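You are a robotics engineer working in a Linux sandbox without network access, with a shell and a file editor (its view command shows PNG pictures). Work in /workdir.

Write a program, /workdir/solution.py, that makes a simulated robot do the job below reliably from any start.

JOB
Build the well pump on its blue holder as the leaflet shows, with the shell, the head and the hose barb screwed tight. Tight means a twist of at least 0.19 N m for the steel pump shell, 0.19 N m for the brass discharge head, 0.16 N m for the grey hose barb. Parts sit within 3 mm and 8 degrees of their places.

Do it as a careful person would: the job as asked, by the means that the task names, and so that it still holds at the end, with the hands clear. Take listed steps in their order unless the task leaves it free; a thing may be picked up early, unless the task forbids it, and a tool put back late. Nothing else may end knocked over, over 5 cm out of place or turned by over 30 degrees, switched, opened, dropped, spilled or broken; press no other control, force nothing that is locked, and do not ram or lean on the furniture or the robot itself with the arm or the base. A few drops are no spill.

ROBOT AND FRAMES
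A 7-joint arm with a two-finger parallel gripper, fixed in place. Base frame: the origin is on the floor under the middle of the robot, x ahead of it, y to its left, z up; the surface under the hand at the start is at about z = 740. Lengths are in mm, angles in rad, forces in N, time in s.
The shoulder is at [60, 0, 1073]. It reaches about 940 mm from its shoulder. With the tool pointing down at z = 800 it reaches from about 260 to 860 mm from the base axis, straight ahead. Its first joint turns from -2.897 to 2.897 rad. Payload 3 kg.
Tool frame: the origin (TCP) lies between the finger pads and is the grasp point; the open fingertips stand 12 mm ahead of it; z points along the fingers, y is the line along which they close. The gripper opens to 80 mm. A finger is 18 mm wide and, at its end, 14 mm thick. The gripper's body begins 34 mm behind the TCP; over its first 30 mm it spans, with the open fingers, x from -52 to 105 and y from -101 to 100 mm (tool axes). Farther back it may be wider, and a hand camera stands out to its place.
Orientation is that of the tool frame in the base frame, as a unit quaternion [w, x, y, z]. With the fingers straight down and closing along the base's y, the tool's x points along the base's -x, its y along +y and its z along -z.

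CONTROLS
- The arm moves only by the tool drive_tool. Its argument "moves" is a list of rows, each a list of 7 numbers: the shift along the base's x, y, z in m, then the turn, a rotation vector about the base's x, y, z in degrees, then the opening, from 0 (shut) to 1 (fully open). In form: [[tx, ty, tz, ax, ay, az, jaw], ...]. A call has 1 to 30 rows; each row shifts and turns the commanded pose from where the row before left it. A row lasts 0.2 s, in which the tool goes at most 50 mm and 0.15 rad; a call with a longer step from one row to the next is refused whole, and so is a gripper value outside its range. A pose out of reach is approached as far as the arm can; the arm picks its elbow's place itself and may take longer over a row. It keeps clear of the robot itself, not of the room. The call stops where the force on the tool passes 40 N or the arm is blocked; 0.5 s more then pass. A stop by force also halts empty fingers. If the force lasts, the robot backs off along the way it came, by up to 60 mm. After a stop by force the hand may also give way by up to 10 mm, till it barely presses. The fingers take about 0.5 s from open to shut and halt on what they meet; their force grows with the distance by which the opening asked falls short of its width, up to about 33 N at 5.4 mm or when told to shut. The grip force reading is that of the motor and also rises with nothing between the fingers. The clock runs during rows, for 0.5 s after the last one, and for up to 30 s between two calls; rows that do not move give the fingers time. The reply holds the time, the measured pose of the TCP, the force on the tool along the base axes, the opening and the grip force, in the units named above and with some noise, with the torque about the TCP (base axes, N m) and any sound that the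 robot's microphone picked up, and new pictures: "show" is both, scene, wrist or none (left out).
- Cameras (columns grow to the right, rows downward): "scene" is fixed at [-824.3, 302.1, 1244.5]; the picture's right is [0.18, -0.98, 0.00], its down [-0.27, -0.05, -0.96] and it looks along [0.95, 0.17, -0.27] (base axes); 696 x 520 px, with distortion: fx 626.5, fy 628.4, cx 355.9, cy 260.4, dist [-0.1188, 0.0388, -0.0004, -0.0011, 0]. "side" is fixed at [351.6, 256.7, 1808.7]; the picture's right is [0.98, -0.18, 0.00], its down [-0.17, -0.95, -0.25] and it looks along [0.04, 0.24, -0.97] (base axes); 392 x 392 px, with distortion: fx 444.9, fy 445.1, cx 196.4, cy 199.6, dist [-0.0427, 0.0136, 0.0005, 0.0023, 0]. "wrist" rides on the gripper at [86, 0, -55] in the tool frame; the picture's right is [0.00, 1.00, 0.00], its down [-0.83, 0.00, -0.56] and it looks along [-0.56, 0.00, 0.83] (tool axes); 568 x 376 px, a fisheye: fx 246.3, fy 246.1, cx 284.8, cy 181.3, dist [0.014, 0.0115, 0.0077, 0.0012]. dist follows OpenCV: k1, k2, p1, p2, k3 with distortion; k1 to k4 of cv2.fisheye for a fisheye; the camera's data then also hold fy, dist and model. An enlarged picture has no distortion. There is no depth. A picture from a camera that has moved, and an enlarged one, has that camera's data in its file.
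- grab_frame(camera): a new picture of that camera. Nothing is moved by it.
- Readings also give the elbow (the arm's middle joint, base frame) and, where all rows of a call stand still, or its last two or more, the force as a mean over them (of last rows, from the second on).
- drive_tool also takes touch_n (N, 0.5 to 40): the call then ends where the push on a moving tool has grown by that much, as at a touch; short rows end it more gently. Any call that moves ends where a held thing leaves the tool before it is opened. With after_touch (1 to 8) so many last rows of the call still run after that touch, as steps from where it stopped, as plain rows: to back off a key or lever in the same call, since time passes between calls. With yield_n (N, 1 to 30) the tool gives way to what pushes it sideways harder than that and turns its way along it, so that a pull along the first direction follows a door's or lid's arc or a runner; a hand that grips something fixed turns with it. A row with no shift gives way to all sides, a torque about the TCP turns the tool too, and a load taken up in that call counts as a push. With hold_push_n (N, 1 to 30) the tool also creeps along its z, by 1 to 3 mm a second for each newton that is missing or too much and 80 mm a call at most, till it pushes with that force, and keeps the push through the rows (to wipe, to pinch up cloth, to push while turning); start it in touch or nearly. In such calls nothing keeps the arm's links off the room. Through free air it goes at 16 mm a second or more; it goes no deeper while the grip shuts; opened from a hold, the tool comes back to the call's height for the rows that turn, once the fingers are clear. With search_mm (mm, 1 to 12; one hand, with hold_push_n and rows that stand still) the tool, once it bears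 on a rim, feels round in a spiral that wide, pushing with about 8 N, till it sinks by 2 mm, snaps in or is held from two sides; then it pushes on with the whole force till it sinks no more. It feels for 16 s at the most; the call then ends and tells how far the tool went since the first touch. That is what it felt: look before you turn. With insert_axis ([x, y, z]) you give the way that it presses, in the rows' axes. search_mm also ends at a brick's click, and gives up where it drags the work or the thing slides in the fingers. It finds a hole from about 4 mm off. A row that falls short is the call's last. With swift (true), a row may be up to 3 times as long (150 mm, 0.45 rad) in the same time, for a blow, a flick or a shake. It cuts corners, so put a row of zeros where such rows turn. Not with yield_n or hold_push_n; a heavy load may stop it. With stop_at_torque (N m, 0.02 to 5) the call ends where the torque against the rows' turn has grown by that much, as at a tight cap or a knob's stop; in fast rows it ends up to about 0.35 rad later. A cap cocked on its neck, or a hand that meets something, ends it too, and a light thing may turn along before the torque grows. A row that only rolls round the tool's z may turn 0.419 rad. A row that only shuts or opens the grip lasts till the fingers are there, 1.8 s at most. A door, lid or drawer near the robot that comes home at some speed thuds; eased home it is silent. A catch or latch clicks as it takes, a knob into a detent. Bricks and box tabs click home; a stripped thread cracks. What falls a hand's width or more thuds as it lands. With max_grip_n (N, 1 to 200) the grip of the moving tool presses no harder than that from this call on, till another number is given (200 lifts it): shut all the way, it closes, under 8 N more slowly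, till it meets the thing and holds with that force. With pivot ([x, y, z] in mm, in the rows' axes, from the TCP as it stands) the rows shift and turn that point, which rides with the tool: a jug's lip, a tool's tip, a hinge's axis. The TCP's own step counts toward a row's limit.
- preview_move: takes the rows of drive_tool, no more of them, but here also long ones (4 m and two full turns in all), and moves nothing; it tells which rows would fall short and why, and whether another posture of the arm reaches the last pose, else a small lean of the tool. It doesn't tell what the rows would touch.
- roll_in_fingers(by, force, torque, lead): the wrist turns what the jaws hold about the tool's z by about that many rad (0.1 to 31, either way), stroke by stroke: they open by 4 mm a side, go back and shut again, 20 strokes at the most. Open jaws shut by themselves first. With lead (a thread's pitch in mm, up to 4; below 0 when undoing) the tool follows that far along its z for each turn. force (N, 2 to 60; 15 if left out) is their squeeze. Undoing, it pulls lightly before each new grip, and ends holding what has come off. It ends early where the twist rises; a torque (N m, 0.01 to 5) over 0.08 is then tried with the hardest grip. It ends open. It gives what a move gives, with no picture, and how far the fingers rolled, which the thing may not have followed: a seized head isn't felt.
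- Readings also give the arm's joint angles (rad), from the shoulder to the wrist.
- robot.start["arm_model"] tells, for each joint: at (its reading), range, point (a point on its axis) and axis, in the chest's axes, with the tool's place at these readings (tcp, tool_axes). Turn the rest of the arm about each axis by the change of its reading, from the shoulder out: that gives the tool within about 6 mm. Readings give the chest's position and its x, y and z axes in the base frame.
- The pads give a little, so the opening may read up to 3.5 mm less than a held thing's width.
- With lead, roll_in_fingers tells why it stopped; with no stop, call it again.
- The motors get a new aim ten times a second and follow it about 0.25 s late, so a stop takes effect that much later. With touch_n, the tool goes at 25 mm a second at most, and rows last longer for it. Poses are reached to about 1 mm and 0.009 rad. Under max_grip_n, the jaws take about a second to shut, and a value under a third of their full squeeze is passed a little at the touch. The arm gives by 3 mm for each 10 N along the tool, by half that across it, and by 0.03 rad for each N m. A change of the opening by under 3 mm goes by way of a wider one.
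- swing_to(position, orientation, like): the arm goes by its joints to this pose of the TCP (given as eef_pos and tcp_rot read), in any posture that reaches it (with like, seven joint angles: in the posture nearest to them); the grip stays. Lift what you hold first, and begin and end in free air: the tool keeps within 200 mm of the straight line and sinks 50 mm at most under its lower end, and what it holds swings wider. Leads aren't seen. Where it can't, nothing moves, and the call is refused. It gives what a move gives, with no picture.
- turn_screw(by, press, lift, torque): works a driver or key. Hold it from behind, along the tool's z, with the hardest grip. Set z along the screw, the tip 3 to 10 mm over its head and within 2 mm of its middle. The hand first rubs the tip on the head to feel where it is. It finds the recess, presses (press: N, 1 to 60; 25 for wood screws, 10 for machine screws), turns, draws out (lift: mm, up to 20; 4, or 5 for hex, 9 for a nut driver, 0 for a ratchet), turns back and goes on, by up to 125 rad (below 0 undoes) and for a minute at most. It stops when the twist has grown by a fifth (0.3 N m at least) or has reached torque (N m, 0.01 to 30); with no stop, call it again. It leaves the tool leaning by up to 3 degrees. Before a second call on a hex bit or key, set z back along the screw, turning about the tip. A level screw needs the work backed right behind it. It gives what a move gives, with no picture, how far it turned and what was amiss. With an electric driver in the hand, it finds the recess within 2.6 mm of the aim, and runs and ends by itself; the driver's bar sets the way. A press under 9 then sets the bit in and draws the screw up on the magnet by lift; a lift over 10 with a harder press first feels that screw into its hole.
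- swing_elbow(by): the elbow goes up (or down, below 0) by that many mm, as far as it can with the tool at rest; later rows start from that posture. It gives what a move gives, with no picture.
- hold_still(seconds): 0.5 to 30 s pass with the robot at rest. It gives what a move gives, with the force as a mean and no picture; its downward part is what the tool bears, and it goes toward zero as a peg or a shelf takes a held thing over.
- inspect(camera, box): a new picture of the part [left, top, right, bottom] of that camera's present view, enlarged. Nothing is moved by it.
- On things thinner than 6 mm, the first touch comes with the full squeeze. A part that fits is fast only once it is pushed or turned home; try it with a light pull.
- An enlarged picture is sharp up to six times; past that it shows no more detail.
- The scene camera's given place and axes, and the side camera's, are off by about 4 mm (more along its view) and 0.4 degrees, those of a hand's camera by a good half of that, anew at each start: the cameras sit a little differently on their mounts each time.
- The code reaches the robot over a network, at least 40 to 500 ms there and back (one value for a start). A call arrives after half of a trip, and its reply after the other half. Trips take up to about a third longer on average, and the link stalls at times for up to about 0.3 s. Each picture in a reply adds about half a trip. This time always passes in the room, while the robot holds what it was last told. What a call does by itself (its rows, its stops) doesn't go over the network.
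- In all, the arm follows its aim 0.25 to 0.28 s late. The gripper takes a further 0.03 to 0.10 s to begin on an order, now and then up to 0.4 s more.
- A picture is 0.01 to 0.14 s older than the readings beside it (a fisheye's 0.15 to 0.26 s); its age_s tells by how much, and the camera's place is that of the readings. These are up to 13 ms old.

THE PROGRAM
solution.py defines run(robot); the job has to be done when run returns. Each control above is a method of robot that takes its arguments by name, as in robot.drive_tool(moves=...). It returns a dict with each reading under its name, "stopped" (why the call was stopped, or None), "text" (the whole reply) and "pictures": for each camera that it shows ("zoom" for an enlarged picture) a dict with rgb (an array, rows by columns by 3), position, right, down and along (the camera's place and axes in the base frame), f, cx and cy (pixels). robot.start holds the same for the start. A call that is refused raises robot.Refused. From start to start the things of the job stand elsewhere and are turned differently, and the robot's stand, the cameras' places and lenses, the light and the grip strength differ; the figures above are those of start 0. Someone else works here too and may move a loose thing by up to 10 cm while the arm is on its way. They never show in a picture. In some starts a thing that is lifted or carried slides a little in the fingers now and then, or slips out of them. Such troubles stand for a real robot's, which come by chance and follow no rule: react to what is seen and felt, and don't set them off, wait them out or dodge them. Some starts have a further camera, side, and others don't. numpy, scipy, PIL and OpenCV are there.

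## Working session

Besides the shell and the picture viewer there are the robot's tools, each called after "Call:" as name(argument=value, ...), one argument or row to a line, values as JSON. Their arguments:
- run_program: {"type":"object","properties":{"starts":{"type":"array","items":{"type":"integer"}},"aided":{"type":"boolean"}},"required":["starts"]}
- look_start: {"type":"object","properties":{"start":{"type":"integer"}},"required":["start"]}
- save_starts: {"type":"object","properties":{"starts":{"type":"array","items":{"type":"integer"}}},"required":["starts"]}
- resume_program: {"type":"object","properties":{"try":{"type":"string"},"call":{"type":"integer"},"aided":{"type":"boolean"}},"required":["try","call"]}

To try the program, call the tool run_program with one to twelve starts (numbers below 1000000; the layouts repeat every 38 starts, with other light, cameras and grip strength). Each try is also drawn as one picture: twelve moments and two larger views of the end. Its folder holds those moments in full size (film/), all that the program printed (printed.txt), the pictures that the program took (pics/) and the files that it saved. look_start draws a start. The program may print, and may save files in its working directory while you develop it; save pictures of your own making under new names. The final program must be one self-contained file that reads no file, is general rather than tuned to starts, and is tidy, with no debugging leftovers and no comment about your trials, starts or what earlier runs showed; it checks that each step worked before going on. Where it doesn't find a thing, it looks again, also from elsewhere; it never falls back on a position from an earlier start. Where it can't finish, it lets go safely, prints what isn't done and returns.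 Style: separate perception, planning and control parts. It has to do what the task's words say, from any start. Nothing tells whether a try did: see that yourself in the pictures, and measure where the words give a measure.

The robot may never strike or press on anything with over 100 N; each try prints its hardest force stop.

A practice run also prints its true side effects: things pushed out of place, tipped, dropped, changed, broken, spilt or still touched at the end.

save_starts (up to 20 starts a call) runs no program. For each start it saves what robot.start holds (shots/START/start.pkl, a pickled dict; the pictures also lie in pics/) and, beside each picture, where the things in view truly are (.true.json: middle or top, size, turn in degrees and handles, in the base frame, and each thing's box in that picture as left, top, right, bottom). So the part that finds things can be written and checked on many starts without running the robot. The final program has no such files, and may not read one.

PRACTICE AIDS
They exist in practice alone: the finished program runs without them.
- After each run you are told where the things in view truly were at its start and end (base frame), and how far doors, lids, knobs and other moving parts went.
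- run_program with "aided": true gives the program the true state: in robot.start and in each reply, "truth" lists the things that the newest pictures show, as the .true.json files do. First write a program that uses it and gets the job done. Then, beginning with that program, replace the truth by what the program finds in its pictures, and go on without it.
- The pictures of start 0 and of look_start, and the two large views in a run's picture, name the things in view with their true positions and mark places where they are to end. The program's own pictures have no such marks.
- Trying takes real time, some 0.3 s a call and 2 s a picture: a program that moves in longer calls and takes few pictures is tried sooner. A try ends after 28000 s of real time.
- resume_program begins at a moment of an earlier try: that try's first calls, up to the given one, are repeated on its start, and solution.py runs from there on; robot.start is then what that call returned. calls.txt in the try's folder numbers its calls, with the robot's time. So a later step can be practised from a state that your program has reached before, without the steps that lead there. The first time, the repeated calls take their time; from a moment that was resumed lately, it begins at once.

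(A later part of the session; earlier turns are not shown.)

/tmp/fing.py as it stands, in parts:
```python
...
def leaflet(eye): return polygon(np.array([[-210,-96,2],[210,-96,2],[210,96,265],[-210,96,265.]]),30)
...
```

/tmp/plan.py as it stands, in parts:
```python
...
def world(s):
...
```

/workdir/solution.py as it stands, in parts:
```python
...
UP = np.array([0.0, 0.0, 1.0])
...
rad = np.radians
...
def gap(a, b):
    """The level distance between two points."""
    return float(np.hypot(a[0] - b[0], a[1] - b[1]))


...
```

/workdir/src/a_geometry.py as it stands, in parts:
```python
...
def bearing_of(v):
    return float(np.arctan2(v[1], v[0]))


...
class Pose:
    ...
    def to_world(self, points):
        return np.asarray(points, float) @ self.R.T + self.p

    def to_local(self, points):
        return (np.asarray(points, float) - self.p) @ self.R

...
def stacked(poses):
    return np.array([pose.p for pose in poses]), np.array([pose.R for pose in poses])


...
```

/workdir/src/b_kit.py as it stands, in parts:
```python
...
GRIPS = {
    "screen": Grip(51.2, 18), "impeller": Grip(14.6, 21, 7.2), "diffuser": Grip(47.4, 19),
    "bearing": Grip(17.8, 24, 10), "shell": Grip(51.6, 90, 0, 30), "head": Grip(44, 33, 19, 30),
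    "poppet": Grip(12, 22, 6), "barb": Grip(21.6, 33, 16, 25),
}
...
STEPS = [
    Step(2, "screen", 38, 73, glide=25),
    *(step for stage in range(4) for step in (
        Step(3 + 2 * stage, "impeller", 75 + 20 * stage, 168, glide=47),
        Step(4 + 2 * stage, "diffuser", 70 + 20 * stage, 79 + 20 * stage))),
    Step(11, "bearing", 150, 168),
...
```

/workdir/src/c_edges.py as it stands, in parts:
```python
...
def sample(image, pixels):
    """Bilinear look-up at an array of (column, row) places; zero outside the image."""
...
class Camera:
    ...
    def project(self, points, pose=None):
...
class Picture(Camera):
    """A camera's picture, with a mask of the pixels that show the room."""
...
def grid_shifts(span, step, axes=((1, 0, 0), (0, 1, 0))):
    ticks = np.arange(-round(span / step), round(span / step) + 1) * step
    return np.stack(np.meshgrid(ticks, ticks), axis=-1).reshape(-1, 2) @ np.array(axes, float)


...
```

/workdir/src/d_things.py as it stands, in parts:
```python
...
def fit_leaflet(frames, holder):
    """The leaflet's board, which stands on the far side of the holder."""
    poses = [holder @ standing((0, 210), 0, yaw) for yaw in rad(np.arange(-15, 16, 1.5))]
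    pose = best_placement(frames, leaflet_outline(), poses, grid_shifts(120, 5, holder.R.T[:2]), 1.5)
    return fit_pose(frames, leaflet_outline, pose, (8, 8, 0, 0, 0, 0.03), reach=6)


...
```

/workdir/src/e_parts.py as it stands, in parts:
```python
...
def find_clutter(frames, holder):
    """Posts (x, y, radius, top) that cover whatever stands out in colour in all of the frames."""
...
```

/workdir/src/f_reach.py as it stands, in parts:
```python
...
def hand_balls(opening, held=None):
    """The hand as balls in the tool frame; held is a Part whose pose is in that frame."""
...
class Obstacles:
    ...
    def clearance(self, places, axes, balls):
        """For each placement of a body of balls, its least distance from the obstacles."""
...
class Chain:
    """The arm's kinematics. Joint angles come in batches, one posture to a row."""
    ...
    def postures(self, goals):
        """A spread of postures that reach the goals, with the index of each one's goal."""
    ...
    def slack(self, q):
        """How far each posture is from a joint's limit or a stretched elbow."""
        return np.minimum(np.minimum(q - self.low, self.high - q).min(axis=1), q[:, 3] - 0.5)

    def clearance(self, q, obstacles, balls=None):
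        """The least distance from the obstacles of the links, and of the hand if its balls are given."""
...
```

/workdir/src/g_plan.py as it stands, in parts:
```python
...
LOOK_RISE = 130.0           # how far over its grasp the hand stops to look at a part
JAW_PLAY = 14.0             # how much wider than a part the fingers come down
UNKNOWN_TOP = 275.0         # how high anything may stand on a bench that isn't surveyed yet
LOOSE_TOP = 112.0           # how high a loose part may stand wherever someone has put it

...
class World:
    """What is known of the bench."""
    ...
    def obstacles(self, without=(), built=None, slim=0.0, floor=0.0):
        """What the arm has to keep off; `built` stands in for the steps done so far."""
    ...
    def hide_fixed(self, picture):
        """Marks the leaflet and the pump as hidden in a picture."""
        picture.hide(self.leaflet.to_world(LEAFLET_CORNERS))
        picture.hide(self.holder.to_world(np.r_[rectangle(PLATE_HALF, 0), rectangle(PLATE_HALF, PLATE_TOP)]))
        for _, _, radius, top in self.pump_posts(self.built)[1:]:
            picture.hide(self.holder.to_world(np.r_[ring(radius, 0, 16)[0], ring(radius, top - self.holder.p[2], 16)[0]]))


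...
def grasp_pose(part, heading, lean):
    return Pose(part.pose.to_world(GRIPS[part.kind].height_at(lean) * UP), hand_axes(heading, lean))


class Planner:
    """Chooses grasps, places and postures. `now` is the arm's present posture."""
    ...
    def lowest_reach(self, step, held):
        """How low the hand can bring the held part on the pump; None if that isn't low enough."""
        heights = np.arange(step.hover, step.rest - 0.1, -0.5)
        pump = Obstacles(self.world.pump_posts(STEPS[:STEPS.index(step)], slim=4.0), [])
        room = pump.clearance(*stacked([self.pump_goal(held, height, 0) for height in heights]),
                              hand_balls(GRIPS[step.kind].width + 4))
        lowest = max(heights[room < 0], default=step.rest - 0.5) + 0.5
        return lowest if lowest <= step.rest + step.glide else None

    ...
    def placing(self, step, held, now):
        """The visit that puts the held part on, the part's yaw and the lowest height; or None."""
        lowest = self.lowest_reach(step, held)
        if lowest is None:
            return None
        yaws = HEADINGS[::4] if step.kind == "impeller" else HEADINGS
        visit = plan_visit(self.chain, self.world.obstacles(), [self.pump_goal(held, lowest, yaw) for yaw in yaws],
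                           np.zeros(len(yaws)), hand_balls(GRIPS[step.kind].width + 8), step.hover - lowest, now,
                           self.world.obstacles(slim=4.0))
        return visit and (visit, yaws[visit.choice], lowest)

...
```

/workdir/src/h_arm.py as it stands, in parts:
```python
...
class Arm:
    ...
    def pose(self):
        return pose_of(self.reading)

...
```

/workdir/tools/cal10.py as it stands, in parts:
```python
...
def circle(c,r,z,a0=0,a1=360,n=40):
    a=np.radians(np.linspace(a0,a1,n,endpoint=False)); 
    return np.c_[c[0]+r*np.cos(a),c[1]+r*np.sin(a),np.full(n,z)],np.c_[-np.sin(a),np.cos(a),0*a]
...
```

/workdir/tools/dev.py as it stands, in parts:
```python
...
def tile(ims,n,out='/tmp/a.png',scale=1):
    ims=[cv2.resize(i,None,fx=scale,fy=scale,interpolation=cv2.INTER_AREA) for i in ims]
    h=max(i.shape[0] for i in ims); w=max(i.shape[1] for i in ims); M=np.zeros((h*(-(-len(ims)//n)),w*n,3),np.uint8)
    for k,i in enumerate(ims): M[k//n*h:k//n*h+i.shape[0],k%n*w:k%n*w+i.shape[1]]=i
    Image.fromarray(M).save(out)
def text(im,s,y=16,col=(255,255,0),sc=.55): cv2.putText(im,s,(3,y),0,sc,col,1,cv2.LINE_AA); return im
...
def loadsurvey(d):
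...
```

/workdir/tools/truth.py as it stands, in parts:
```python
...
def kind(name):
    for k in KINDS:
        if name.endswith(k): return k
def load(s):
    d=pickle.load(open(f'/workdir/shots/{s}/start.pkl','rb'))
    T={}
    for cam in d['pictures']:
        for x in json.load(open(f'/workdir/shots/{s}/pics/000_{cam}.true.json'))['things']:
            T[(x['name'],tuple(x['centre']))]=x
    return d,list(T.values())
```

View /workdir/start0/pics/000_scene.png

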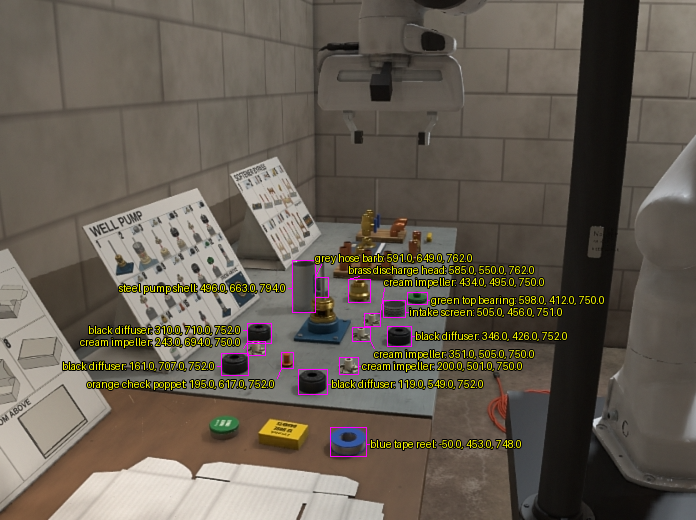

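```bash
cd /workdir; cat > /tmp/dbg.py <<'EOF'
import sys; sys.argv=['x']
exec(open('/tmp/plan.py').read().split("if __name__")[0])
st,w=world(1); c=Chain(st); P=Planner(c,w); q=np.array(st['joint angles'])
print(w.holder.p,w.holder.yaw,c.shoulder, w.holder.to_local(w.leaflet.p))
for p in w.parts: print(p.kind,w.holder.to_local(p.pose.p).round(), round(gap(p.pose.p,c.shoulder)))
part=[p for p in w.parts if p.kind=='screen'][0]
for lean in rad([0,15,30,43,55]):
    goals=[grasp_pose(part,h,lean) for h in HEADINGS]
    pl,ax=stacked(goals)
    room=np.min([w.obstacles([part]).clearance(pl+h*UP,ax,hand_balls(65)) for h in (0,30,60,130)],axis=0)
    low,idx=c.postures(goals)
    print(np.degrees(lean),'room',room.round().astype(int).tolist())
    print('  reach',{int(i):(round(c.slack(low[idx==i]).max(),2),round(c.clearance(low[idx==i],w.obstacles()).max())) for i in set(idx)})
EOF
python3 /tmp/dbg.py 2>&1 | sed 's/np.float64//g'
```

```text
[603.53535378 372.54502395 740.        ] -0.7853981633974483 [  60.1    0.  1072.9] [-80.13352276 239.55437908   0.        ]
screen [325. 119.   0.] 886
impeller [-232.  -88.    0.] 570
diffuser [ -81. -140.    0.] 509
impeller [-111.   38.    0.] 686
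diffuser [-241.  150.    0.] 807
impeller [157.  64.   0.] 764
diffuser [-123.  132.    0.] 780
impeller [-218.   76.    0.] 730
diffuser [-136.  -50.    0.] 598
bearing [ 221. -166.    0.] 590
poppet [136. 151.   0.] 838
shell [132. -55.   0.] 644
head [254. -17.   0.] 734
barb [  18. -162.    0.] 505
0.0 room [-24, -24, -18, -4, 6, 2, -2, -2, 0, 6, -9, -23, -24, -24, -18, -4, -1, -21, -18, -22, -17, 6, -9, -23]
  reach {}
14.999999999999998 room [-23, -24, -23, -19, -11, -5, -19, -19, -10, -8, -21, -26, -23, -20, -8, 4, 4, -8, -8, -8, -8, 4, 4, -15]
  reach {}
29.999999999999996 room [-23, -24, -24, -24, -24, -20, -21, -23, -19, -24, -23, -26, -24, -17, 2, 4, 4, 4, 4, 4, 4, 4, 4, -4]
  reach {}
43.0 room [-19, -26, -25, -25, -24, -28, -28, -28, -28, -25, -25, -23, -23, -13, 2, 4, 4, 4, 4, 4, 4, 4, 4, 4]
  reach {0: ((0.08), -45), 1: ((0.14), -33), 2: ((0.05), -30)}
55.0 room [-12, -22, -26, -25, -36, -50, -50, -50, -50, -30, -29, -24, -24, -27, -35, 0, -3, 0, 0, 0, 0, 0, -4, 0]
  reach {0: ((0.11), -21), 1: ((0.08), -55), 2: ((0.01), -26), 23: ((-0.01), -57)}
```

```bash
cd /workdir; ls runs/019_start1 runs/019_start1/pics | head -50; python3 - <<'EOF'
exec(open('/workdir/tools/dev.py').read())
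H,out,L=loadsurvey('runs/019_start1')
tile([(255*(out[k].rgb/255)**.7).astype(np.uint8) for k in ('frame0','frame2')],2,scale=1.3)
EOF
```

```text
runs/019_start1:
calls.txt
film
film.png
pics
printed.txt
solution.py
survey.pkl

runs/019_start1/pics:
000_scene.json
000_scene.png
000_side.json
000_side.png
000_wrist.json
000_wrist.png
004_zoom.json
004_zoom.png
007_wrist.json
007_wrist.png
008_zoom.json
008_zoom.png
009_zoom.json
009_zoom.png
010_zoom.json
010_zoom.png
011_zoom.json
011_zoom.png
012_zoom.json
012_zoom.png
013_zoom.json
013_zoom.png
017_wrist.json
017_wrist.png
018_zoom.json
018_zoom.png
019_zoom.json
019_zoom.png
020_zoom.json
020_zoom.png
021_zoom.json
021_zoom.png
025_wrist.json
025_wrist.png
026_zoom.json
026_zoom.png
027_zoom.json
027_zoom.png
028_zoom.json
028_zoom.png
```

View /tmp/a.png

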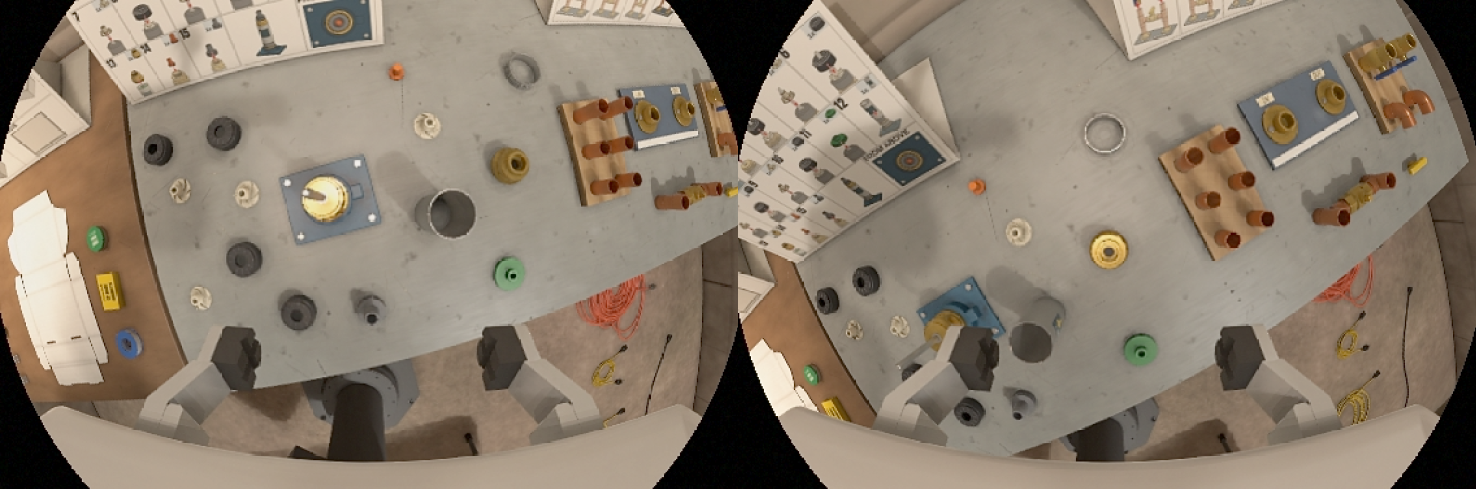

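```bash
cd /workdir; python3 - <<'EOF'
import sys,pickle,numpy as np
sys.path.insert(0,'tools'); import truth
for s in range(38):
    st,T=truth.load(s); sh=np.array(st['chest position'])+[60,0,0]
    P=[(round(float(np.hypot(x['centre'][0]-60,x['centre'][1]))),truth.kind(x['name'])) for x in T if truth.kind(x['name'])]
    P.sort(); print(s,len(P),P[0],P[-3:],st['chest position'][2])
EOF
```

```text
0 14 (513, 'diffuser') [(760, 'head'), (794, 'shell'), (839, 'barb')] 1073.0
1 14 (505, 'barb') [(807, 'diffuser'), (839, 'poppet'), (887, 'screen')] 1072.9
2 14 (360, 'impeller') [(673, 'impeller'), (697, 'impeller'), (852, 'shell')] 1072.9
3 14 (310, 'impeller') [(714, 'shell'), (747, 'poppet'), (758, 'barb')] 1073.1
4 14 (503, 'impeller') [(789, 'impeller'), (790, 'poppet'), (814, 'barb')] 1073.1
5 14 (306, 'impeller') [(665, 'poppet'), (685, 'bearing'), (790, 'screen')] 1073.1
6 14 (382, 'impeller') [(739, 'diffuser'), (756, 'diffuser'), (793, 'head')] 1073.2
7 14 (467, 'impeller') [(782, 'diffuser'), (818, 'head'), (870, 'impeller')] 1073.0
8 14 (304, 'diffuser') [(698, 'bearing'), (709, 'diffuser'), (811, 'head')] 1072.7
9 14 (419, 'diffuser') [(743, 'impeller'), (765, 'head'), (891, 'shell')] 1073.1
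10 14 (326, 'diffuser') [(719, 'poppet'), (739, 'screen'), (859, 'shell')] 1072.9
11 14 (459, 'impeller') [(800, 'impeller'), (803, 'bearing'), (876, 'shell')] 1072.8
12 14 (289, 'impeller') [(651, 'diffuser'), (660, 'impeller'), (700, 'barb')] 1073.2
13 14 (380, 'diffuser') [(687, 'diffuser'), (744, 'impeller'), (791, 'screen')] 1073.1
14 14 (379, 'impeller') [(695, 'diffuser'), (721, 'bearing'), (771, 'shell')] 1072.8
15 14 (431, 'diffuser') [(795, 'impeller'), (837, 'impeller'), (882, 'bearing')] 1073.0
16 14 (473, 'screen') [(808, 'poppet'), (810, 'bearing'), (849, 'diffuser')] 1072.8
17 14 (307, 'diffuser') [(660, 'impeller'), (716, 'poppet'), (766, 'screen')] 1072.9
18 14 (294, 'diffuser') [(655, 'impeller'), (672, 'shell'), (802, 'bearing')] 1073.0
19 14 (457, 'diffuser') [(745, 'barb'), (788, 'poppet'), (838, 'shell')] 1072.9
20 14 (249, 'impeller') [(602, 'diffuser'), (616, 'head'), (673, 'barb')] 1073.1
21 14 (517, 'diffuser') [(821, 'impeller'), (849, 'poppet'), (880, 'head')] 1073.0
22 14 (391, 'impeller') [(730, 'bearing'), (756, 'diffuser'), (884, 'shell')] 1073.0
23 14 (395, 'diffuser') [(743, 'shell'), (765, 'head'), (845, 'poppet')] 1073.0
24 14 (312, 'impeller') [(618, 'shell'), (724, 'barb'), (782, 'screen')] 1073.0
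25 14 (359, 'diffuser') [(747, 'barb'), (766, 'diffuser'), (792, 'shell')] 1073.2
26 14 (362, 'screen') [(665, 'impeller'), (724, 'head'), (731, 'impeller')] 1073.0
27 14 (498, 'impeller') [(771, 'diffuser'), (803, 'bearing'), (880, 'head')] 1073.0
28 14 (342, 'impeller') [(719, 'impeller'), (734, 'bearing'), (788, 'shell')] 1073.1
29 14 (406, 'impeller') [(767, 'diffuser'), (773, 'impeller'), (838, 'shell')] 1073.0
30 14 (335, 'diffuser') [(649, 'bearing'), (675, 'poppet'), (717, 'screen')] 1073.1
31 14 (479, 'diffuser') [(772, 'barb'), (813, 'bearing'), (850, 'shell')] 1073.2
32 14 (264, 'impeller') [(640, 'poppet'), (665, 'screen'), (793, 'head')] 1073.0
33 14 (350, 'bearing') [(638, 'barb'), (641, 'shell'), (737, 'poppet')] 1072.9
34 14 (300, 'impeller') [(706, 'impeller'), (711, 'shell'), (772, 'poppet')] 1072.9
35 14 (455, 'impeller') [(775, 'bearing'), (822, 'barb'), (898, 'shell')] 1073.2
36 14 (545, 'screen') [(792, 'impeller'), (864, 'diffuser'), (879, 'shell')] 1072.9
37 14 (357, 'diffuser') [(669, 'poppet'), (688, 'screen'), (730, 'head')] 1073.0
```

```bash
cd /workdir; python3 - <<'EOF'
import re
s=open('src/g_plan.py').read()
s=s.replace("JAW_PLAY = 14.0             # how much wider than a part the fingers come down\n","JAW_PLAY = 14.0             # how much wider than a part the fingers come down\nRELEASE_PLAY = 8.0          # how much wider than a part they open on the pump\n")
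s=s.replace("hand_balls(GRIPS[step.kind].width + 4))\n        lowest = max(heights[room < 0]","hand_balls(GRIPS[step.kind].width + RELEASE_PLAY))\n        lowest = max(heights[room < 0.1]")
s=s.replace("np.zeros(len(yaws)), hand_balls(GRIPS[step.kind].width + 8), step.hover - lowest, now,\n                           self.world.obstacles(slim=4.0))","np.zeros(len(yaws)), hand_balls(GRIPS[step.kind].width + RELEASE_PLAY),\n                           step.hover - lowest, now, self.world.obstacles(slim=5.0))")
open('src/g_plan.py','w').write(s)
EOF
export OMP_NUM_THREADS=1 OPENBLAS_NUM_THREADS=1
(python3 /tmp/plan.py $(seq 0 2 37) > /tmp/p0.txt 2>&1 &) ; python3 /tmp/plan.py $(seq 1 2 37) > /tmp/p1.txt 2>&1; sleep 20; cat /tmp/p0.txt /tmp/p1.txt | sort -n | grep -v '^step'
```

```text
0 11 43 0 43 0 43 0 43 0 0 0 0 0 0 43
1 9 FAIL2 [325. 119.   0.] r886 0 43 0 43 0 43 0 15 0 0 0 43 0
2 9 43 0 43 0 43 15 43 15 0 0 30 0 0 0
3 10 43 0 43 15 43 15 43 15 0 0 0 0 0 0
4 10 43 0 43 0 43 0 43 15 0 0 0 0 0 30
5 9 43 0 43 0 43 0 43 15 0 0 0 0 15 0
6 11 43 0 43 0 43 0 43 0 0 0 0 0 0 0
7 8 43 0 43 0 43 0 43 fetch9 0 0 0 0 15 0 30
8 11 43 0 43 0 43 0 43 15 0 0 0 15 0 0
9 10 43 0 43 0 43 0 43 0 0 0 43 15 30 15
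10 10 43 0 43 0 43 0 43 0 0 0 30 0 15 15
11 11 43 0 43 0 43 0 43 15 0 15 30 15 0 0
12 9 43 0 43 0 43 15 43 15 0 15 0 0 30 0
13 11 43 0 43 0 43 0 43 15 0 15 0 0 0 0
14 12 43 0 43 0 43 15 43 15 0 0 0 0 0 0
15 10 43 0 43 0 43 0 43 block9-shell fetch9 0 0 43 0 0 0 0
16 11 43 0 43 0 43 0 43 15 30 block11-shell 30 0 0 30 0
17 11 43 0 43 0 43 15 43 15 0 0 0 0 0 0
18 12 43 0 43 0 43 0 43 15 0 30 0 0 0 0
19 13 early-poppet 43 0 43 0 43 0 43 0 0 0 15 0 0 15
20 12 43 0 43 0 43 0 43 fetch9 0 0 0 0 0 0 15
21 11 43 0 43 0 43 0 43 FAIL9 [ 44. 105.   0.] r822 0 0 0 43 30 15
22 12 43 0 43 0 43 0 43 0 0 0 30 0 0 0
23 13 43 0 43 0 43 0 43 0 0 0 0 0 43 0
24 12 fetch2 43 0 43 0 43 15 43 15 15 0 0 0 0 0
25 10 43 0 43 0 43 0 43 0 43 0 0 0 0 0
26 11 43 0 43 0 43 0 43 15 0 0 0 0 15 0
27 12 43 0 43 0 43 0 43 0 0 15 0 43 0 0
28 10 43 0 43 0 43 15 43 15 0 15 0 0 0 0
29 12 43 0 43 0 43 0 43 0 0 0 15 0 0 15
30 13 43 0 43 0 43 0 43 15 15 0 0 0 0 0
31 11 early-poppet? 43 0 43 0 43 0 43 0 0 43 early-poppet? 15 0 FAIL14 [-15.  66.   0.] r729 0
32 12 43 0 43 0 43 0 43 15 0 30 0 0 0 0
33 13 43 0 43 0 43 0 43 0 0 15 0 0 0 30
34 11 43 0 43 0 43 0 43 15 0 0 0 0 0 15
35 11 43 0 43 0 43 0 43 0 0 0 43 0 0 15
36 11 43 0 43 0 43 0 43 15 30 15 30 0 0 0
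37 11 43 0 43 0 43 15 43 0 0 0 0 0 0 0
```

```bash
cd /workdir; cat > /tmp/dbg.py <<'EOF'
import sys; S,KIND,NB=int(sys.argv[1]),sys.argv[2],int(sys.argv[3]); sys.argv=['x']
exec(open('/tmp/plan.py').read().split("if __name__")[0])
st,w=world(S); c=Chain(st); P=Planner(c,w); q=np.array(st['joint angles'])
print(w.holder.p.round(),np.degrees(w.holder.yaw),'leaf',w.holder.to_local(w.leaflet.p).round(),np.degrees(w.leaflet.yaw-w.holder.yaw).round())
print([(p.kind[:3],*w.holder.to_local(p.pose.p).round()[:2].astype(int).tolist()) for p in w.parts])
part=max([p for p in w.parts if p.kind==KIND],key=lambda p:gap(p.pose.p,c.shoulder)); w.built=STEPS[:NB]
print('bearing',np.degrees(bearing_of(part.pose.p-c.shoulder))/15)
w.parts=[part]
for lean in rad([0,8,15,22,30,43]):
    goals=[grasp_pose(part,h,lean) for h in HEADINGS]
    pl,ax=stacked(goals)
    room=np.min([w.obstacles([part]).clearance(pl+h*UP,ax,hand_balls(GRIPS[KIND].width+14)) for h in (0,15,30,60,130)],axis=0)
    low,idx=c.postures(goals)
    print(round(np.degrees(lean)),'room',room.round().astype(int).tolist())
    print('  reach',{int(i):(round(c.slack(low[idx==i]).max(),2),round(c.clearance(low[idx==i],w.obstacles()).max())) for i in set(idx)})
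EOF
python3 /tmp/dbg.py 31 poppet 0 2>&1 | sed 's/np.float64//g;s/[()]//g'; python3 /tmp/dbg.py 21 impeller 0 2>&1 | sed 's/np.float64//g;s/[()]//g'
```

```text
[264. 638. 740.] 0.0 leaf [-44. 230.   0.] -1.0
['scr', 279, -177, 'imp', -133, -161, 'dif', 33, -106, 'imp', 149, -89, 'dif', -135, 103, 'imp', -168, 27, 'dif', -228, -160, 'imp', -240, 46, 'dif', -57, -150, 'bea', 290, 8, 'pop', -15, 66, 'she', 209, 105, 'hea', 205, -188, 'bar', -62, 121]
bearing 4.998800644271341
0 room [-24, -24, -24, -15, -6, -11, -12, -12, -12, -9, -7, -19, -26, -24, -24, -15, -6, 0, -6, -12, -4, -4, -7, -19]
  reach {0: 0.74, 14, 1: 0.74, 14, 2: 0.74, 14, 3: 0.74, 14, 4: 0.74, 14, 5: 0.7, 14, 6: 0.53, 5, 7: 0.38, 2, 8: 0.12, 14, 9: 0.38, 14, 10: 0.53, 14, 11: 0.7, 14, 12: 0.74, 14, 13: 0.74, 14, 14: 0.74, 14, 15: 0.74, 14, 16: 0.74, 14, 17: 0.74, 14, 18: 0.74, 14, 19: 0.74, 14, 20: 0.74, 14, 21: 0.74, 14, 22: 0.74, 14, 23: 0.74, 14}
8 room [-23, -25, -25, -21, -8, -15, -19, -19, -19, -11, -14, -25, -25, -23, -23, -10, -7, -1, -4, -13, -3, -3, -8, -13]
  reach {0: 0.75, 23, 1: 0.77, 17, 2: 0.78, 12, 3: 0.79, 6, 4: 0.79, 2, 5: 0.75, -2, 6: 0.58, -5, 7: 0.4, -5, 8: 0.26, -4, 9: 0.51, -1, 10: 0.63, 2, 11: 0.71, 4, 12: 0.72, 7, 13: 0.7, 11, 14: 0.68, 15, 15: 0.67, 19, 16: 0.66, 22, 17: 0.65, 25, 18: 0.66, 28, 19: 0.67, 29, 20: 0.68, 30, 21: 0.7, 30, 22: 0.72, 29, 23: 0.74, 27}
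15 room [-23, -23, -27, -26, -13, -17, -25, -25, -25, -15, -29, -27, -27, -23, -19, -11, -8, -2, -7, -13, -3, -4, -9, -12]
  reach {0: 0.76, 30, 1: 0.78, 24, 2: 0.8, 14, 3: 0.81, 4, 4: 0.82, -5, 5: 0.77, -14, 6: 0.61, -19, 7: 0.41, -21, 8: 0.39, -18, 9: 0.61, -12, 10: 0.72, -5, 11: 0.72, -1, 12: 0.69, 6, 13: 0.64, 12, 14: 0.56, 16, 15: 0.48, 21, 16: 0.42, 26, 17: 0.39, 31, 18: 0.42, 36, 19: 0.48, 40, 20: 0.56, 40, 21: 0.64, 40, 22: 0.69, 37, 23: 0.72, 34}
22 room [-18, -23, -30, -30, -20, -24, -36, -41, -33, -21, -25, -30, -30, -23, -14, -12, -8, -3, -8, -13, -3, -5, -9, -12]
  reach {0: 0.75, 40, 1: 0.78, 34, 2: 0.8, 21, 3: 0.81, 8, 4: 0.79, -6, 5: 0.77, -19, 6: 0.65, -28, 7: 0.42, -30, 8: 0.54, -26, 9: 0.64, -16, 10: 0.74, -9, 11: 0.71, 2, 12: 0.65, 7, 13: 0.52, 12, 14: 0.33, 19, 15: -0.03, 23, 19: -0.03, 40, 20: 0.33, 40, 21: 0.52, 40, 22: 0.65, 40, 23: 0.71, 40}
30 room [-12, -24, -31, -33, -23, -24, -41, -54, -37, -20, -25, -33, -27, -24, -13, -12, -9, -4, -2, -3, -1, -5, -10, -12]
  reach {0: 0.74, 40, 1: 0.78, 36, 2: 0.81, 30, 3: 0.81, 18, 4: 0.76, 1, 5: 0.67, -15, 6: 0.68, -27, 7: 0.53, -31, 8: 0.68, -25, 9: 0.78, -11, 10: 0.74, -5, 11: 0.67, 5, 12: 0.57, 9, 13: 0.29, 18, 21: 0.29, 40, 22: 0.57, 40, 23: 0.67, 40}
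43 room [-12, -20, -29, -38, -30, -30, -32, -34, -28, -30, -32, -37, -29, -15, -13, -13, -10, -5, 1, 3, 0, -6, -11, -13]
  reach {0: 0.71, 40, 1: 0.78, 40, 2: 0.81, 36, 3: 0.82, 40, 4: 0.72, 25, 5: 0.6, 9, 6: 0.72, -2, 7: 0.82, -6, 8: 0.81, -2, 9: 0.78, 4, 10: 0.71, 7, 11: 0.6, 15, 12: 0.32, 27, 22: 0.34, 40, 23: 0.6, 40}
[364. 639. 740.] 0.0 leaf [ 41. 224.   0.] -3.0
['scr', 116, -196, 'imp', -175, -103, 'dif', -5, -217, 'imp', -27, 107, 'dif', -92, -72, 'imp', 44, 105, 'dif', -92, 65, 'imp', -205, 33, 'dif', -204, 106, 'bea', -7, -128, 'pop', 323, -66, 'she', 232, -65, 'hea', 198, 84, 'bar', 145, -13]
bearing 4.328190456265458
0 room [-4, 8, 8, 8, 8, 8, 8, 8, 8, -5, -20, -20, -4, 8, 8, 1, -8, -8, 1, 8, 8, -5, -20, -20]
  reach {}
8 room [-10, 8, 9, 9, 9, 9, 9, 9, 8, -11, -21, -17, 2, 9, 9, 9, 6, 6, 9, 9, 9, 1, -18, -21]
  reach {2: -0.02, -12, 3: 0.13, -11, 4: 0.17, -13, 5: 0.16, -14, 6: 0.08, -14}
15 room [-15, 1, 9, 9, 9, 9, 9, 9, 0, -15, -20, -14, 7, 9, 9, 9, 9, 9, 9, 9, 9, 6, -14, -20]
  reach {1: 0.25, -2, 2: 0.38, -6, 3: 0.45, -10, 4: 0.48, -15, 5: 0.45, -20, 6: 0.3, -21, 7: 0.02, -19, 8: 0.14, -14}
22 room [-19, -6, 9, 6, -3, -2, 6, 1, -7, -19, -20, -10, 9, 9, 9, 9, 9, 9, 9, 9, 9, 9, -11, -20]
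  reach {0: 0.16, 10, 1: 0.41, 6, 2: 0.52, -3, 3: 0.55, -15, 4: 0.56, -24, 5: 0.49, -27, 6: 0.33, -18, 7: 0.17, -24, 8: 0.31, -15}
30 room [-23, -13, 0, -8, -24, -24, -8, -15, -14, -23, -21, -5, 10, 10, 10, 10, 10, 10, 10, 10, 10, 10, -6, -21]
  reach {0: 0.28, 22, 1: 0.5, 15, 2: 0.54, 1, 3: 0.57, -18, 4: 0.58, -34, 5: 0.49, -34, 6: 0.34, -17, 7: 0.35, -25, 8: 0.42, -14, 9: 0.07, 1}
43 room [-27, -23, -16, -12, -42, -41, -21, -26, -24, -27, -19, 3, 10, 10, 10, 10, 10, 10, 7, 10, 10, 10, 2, -19]
  reach {0: 0.33, 40, 1: 0.51, 33, 2: 0.56, 11, 3: 0.56, -19, 4: 0.52, -46, 5: 0.45, -45, 6: 0.52, -18, 7: 0.55, -21, 8: 0.48, -8, 9: 0.13, 11}
```

```bash
cd /workdir; cat /tmp/det.py; cat > /tmp/cl.py <<'EOF'
exec(open('/workdir/tools/dev.py').read())
ims=[]
for d in ['019_start0','019_start1','019_start5','020_start2','020_start3','020_start4','020_start6','020_start7']:
    H,out,L=loadsurvey('runs/'+d); fr=[out[k] for k in out if k.startswith('frame')]
    w=World(); w.holder=H; w.leaflet=fit_leaflet(fr+[Picture(L['scene'])],H).pose
    for p in fr: w.hide_fixed(p)
    C=find_clutter(fr,H)
    sp=H.to_world(grid_shifts(560,2.)).reshape(561,561,3)[::-1]
    im=(255*(sample(fr[-1].rgb.astype(np.float32),fr[-1].project(sp))/255)**.7).astype(np.uint8).copy()
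    for x,y,r,top in C:
        l=H.to_local([x,y,0]); h=top-740
        cv2.circle(im,(int(280+l[0]/2),int(280-l[1]/2)),3,(255,0,0) if h>70 else (255,255,0) if h>40 else (0,255,0),-1)
    ims.append(text(im[110:430],d))
tile(ims,3,scale=.95)
EOF
python3 /tmp/cl.py
```

```text
exec(open('/workdir/tools/dev.py').read())
sys.path.insert(0,'/workdir/tools'); import truth
np.set_printoptions(precision=2,suppress=True,linewidth=200)
KIT={"screen":1,"impeller":4,"diffuser":4,"bearing":1,"shell":1,"head":1,"poppet":1,"barb":1}
ims=[]
for d in sorted(glob.glob('/workdir/runs/*/survey.pkl')):
    d=os.path.dirname(d); s=int(d.split('start')[1]); H,P,L=loadsurvey(d); _,T=truth.load(s%38); t=time.time()
    frames=[p for k,p in P.items() if k.startswith('frame')]
    f=fit_leaflet(frames+[Picture(L['scene'])],H); t1=time.time()-t
    st=[[p for k,p in P.items() if k.startswith('tile%d'%i)] for i in range(3)]
    im=draw(frames[2],leaflet_outline,f.pose)
    for p in sum(st,[])+frames: p.hide(f.pose.to_world(LEAFLET_CORNERS)); p.hide(H.to_world(np.r_[rectangle(PLATE_HALF,0),rectangle(PLATE_HALF,8),ring(24,74,12)[0]]))
    F=find_parts(st,{k:v+1 for k,v in KIT.items()},H); out=[]
    for k in KIT:
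        ok=[p for p in F if p.kind==k and any(truth.kind(x['name'])==k and gap(x['centre'],p.pose.p)<3.5 for x in T)]
        bad=[p for p in F if p.kind==k and p not in ok]
        out.append(f"{k[:3]} {min([p.score for p in ok],default=0):.2f}{'' if len(ok)==KIT[k] else ' MISSING'}"+''.join(f"/{p.score:.2f}@{H.to_local(p.pose.p)[:2].round().astype(int)}" for p in bad))
    C=find_clutter(frames,H)
    top=np.zeros((376,560,3),np.uint8); g=H.to_world(np.stack([*np.meshgrid((np.arange(560)-280)*2.2,(188-np.arange(376))*2.2),np.zeros((376,560))],-1)); top=sample(frames[0].rgb,frames[0].project(g)).copy()
    for x,y,r,z in C:
        q=H.to_local([x,y,0]); cv2.circle(top,(int(280+q[0]/2.2),int(188-q[1]/2.2)),3,(int((z-740)*2),0,255-int((z-740)*2)),-1)
    ims+=[text(im,str(s)),top]
    print(s,'leaf',f.pose.to_world([0,74,0])[:2].round(),round(np.degrees(f.pose.yaw)),round(f.match,2),round(t1,1),round(time.time()-t,1),'|',' '.join(out))
tile(ims[:16],4,scale=.85)
```

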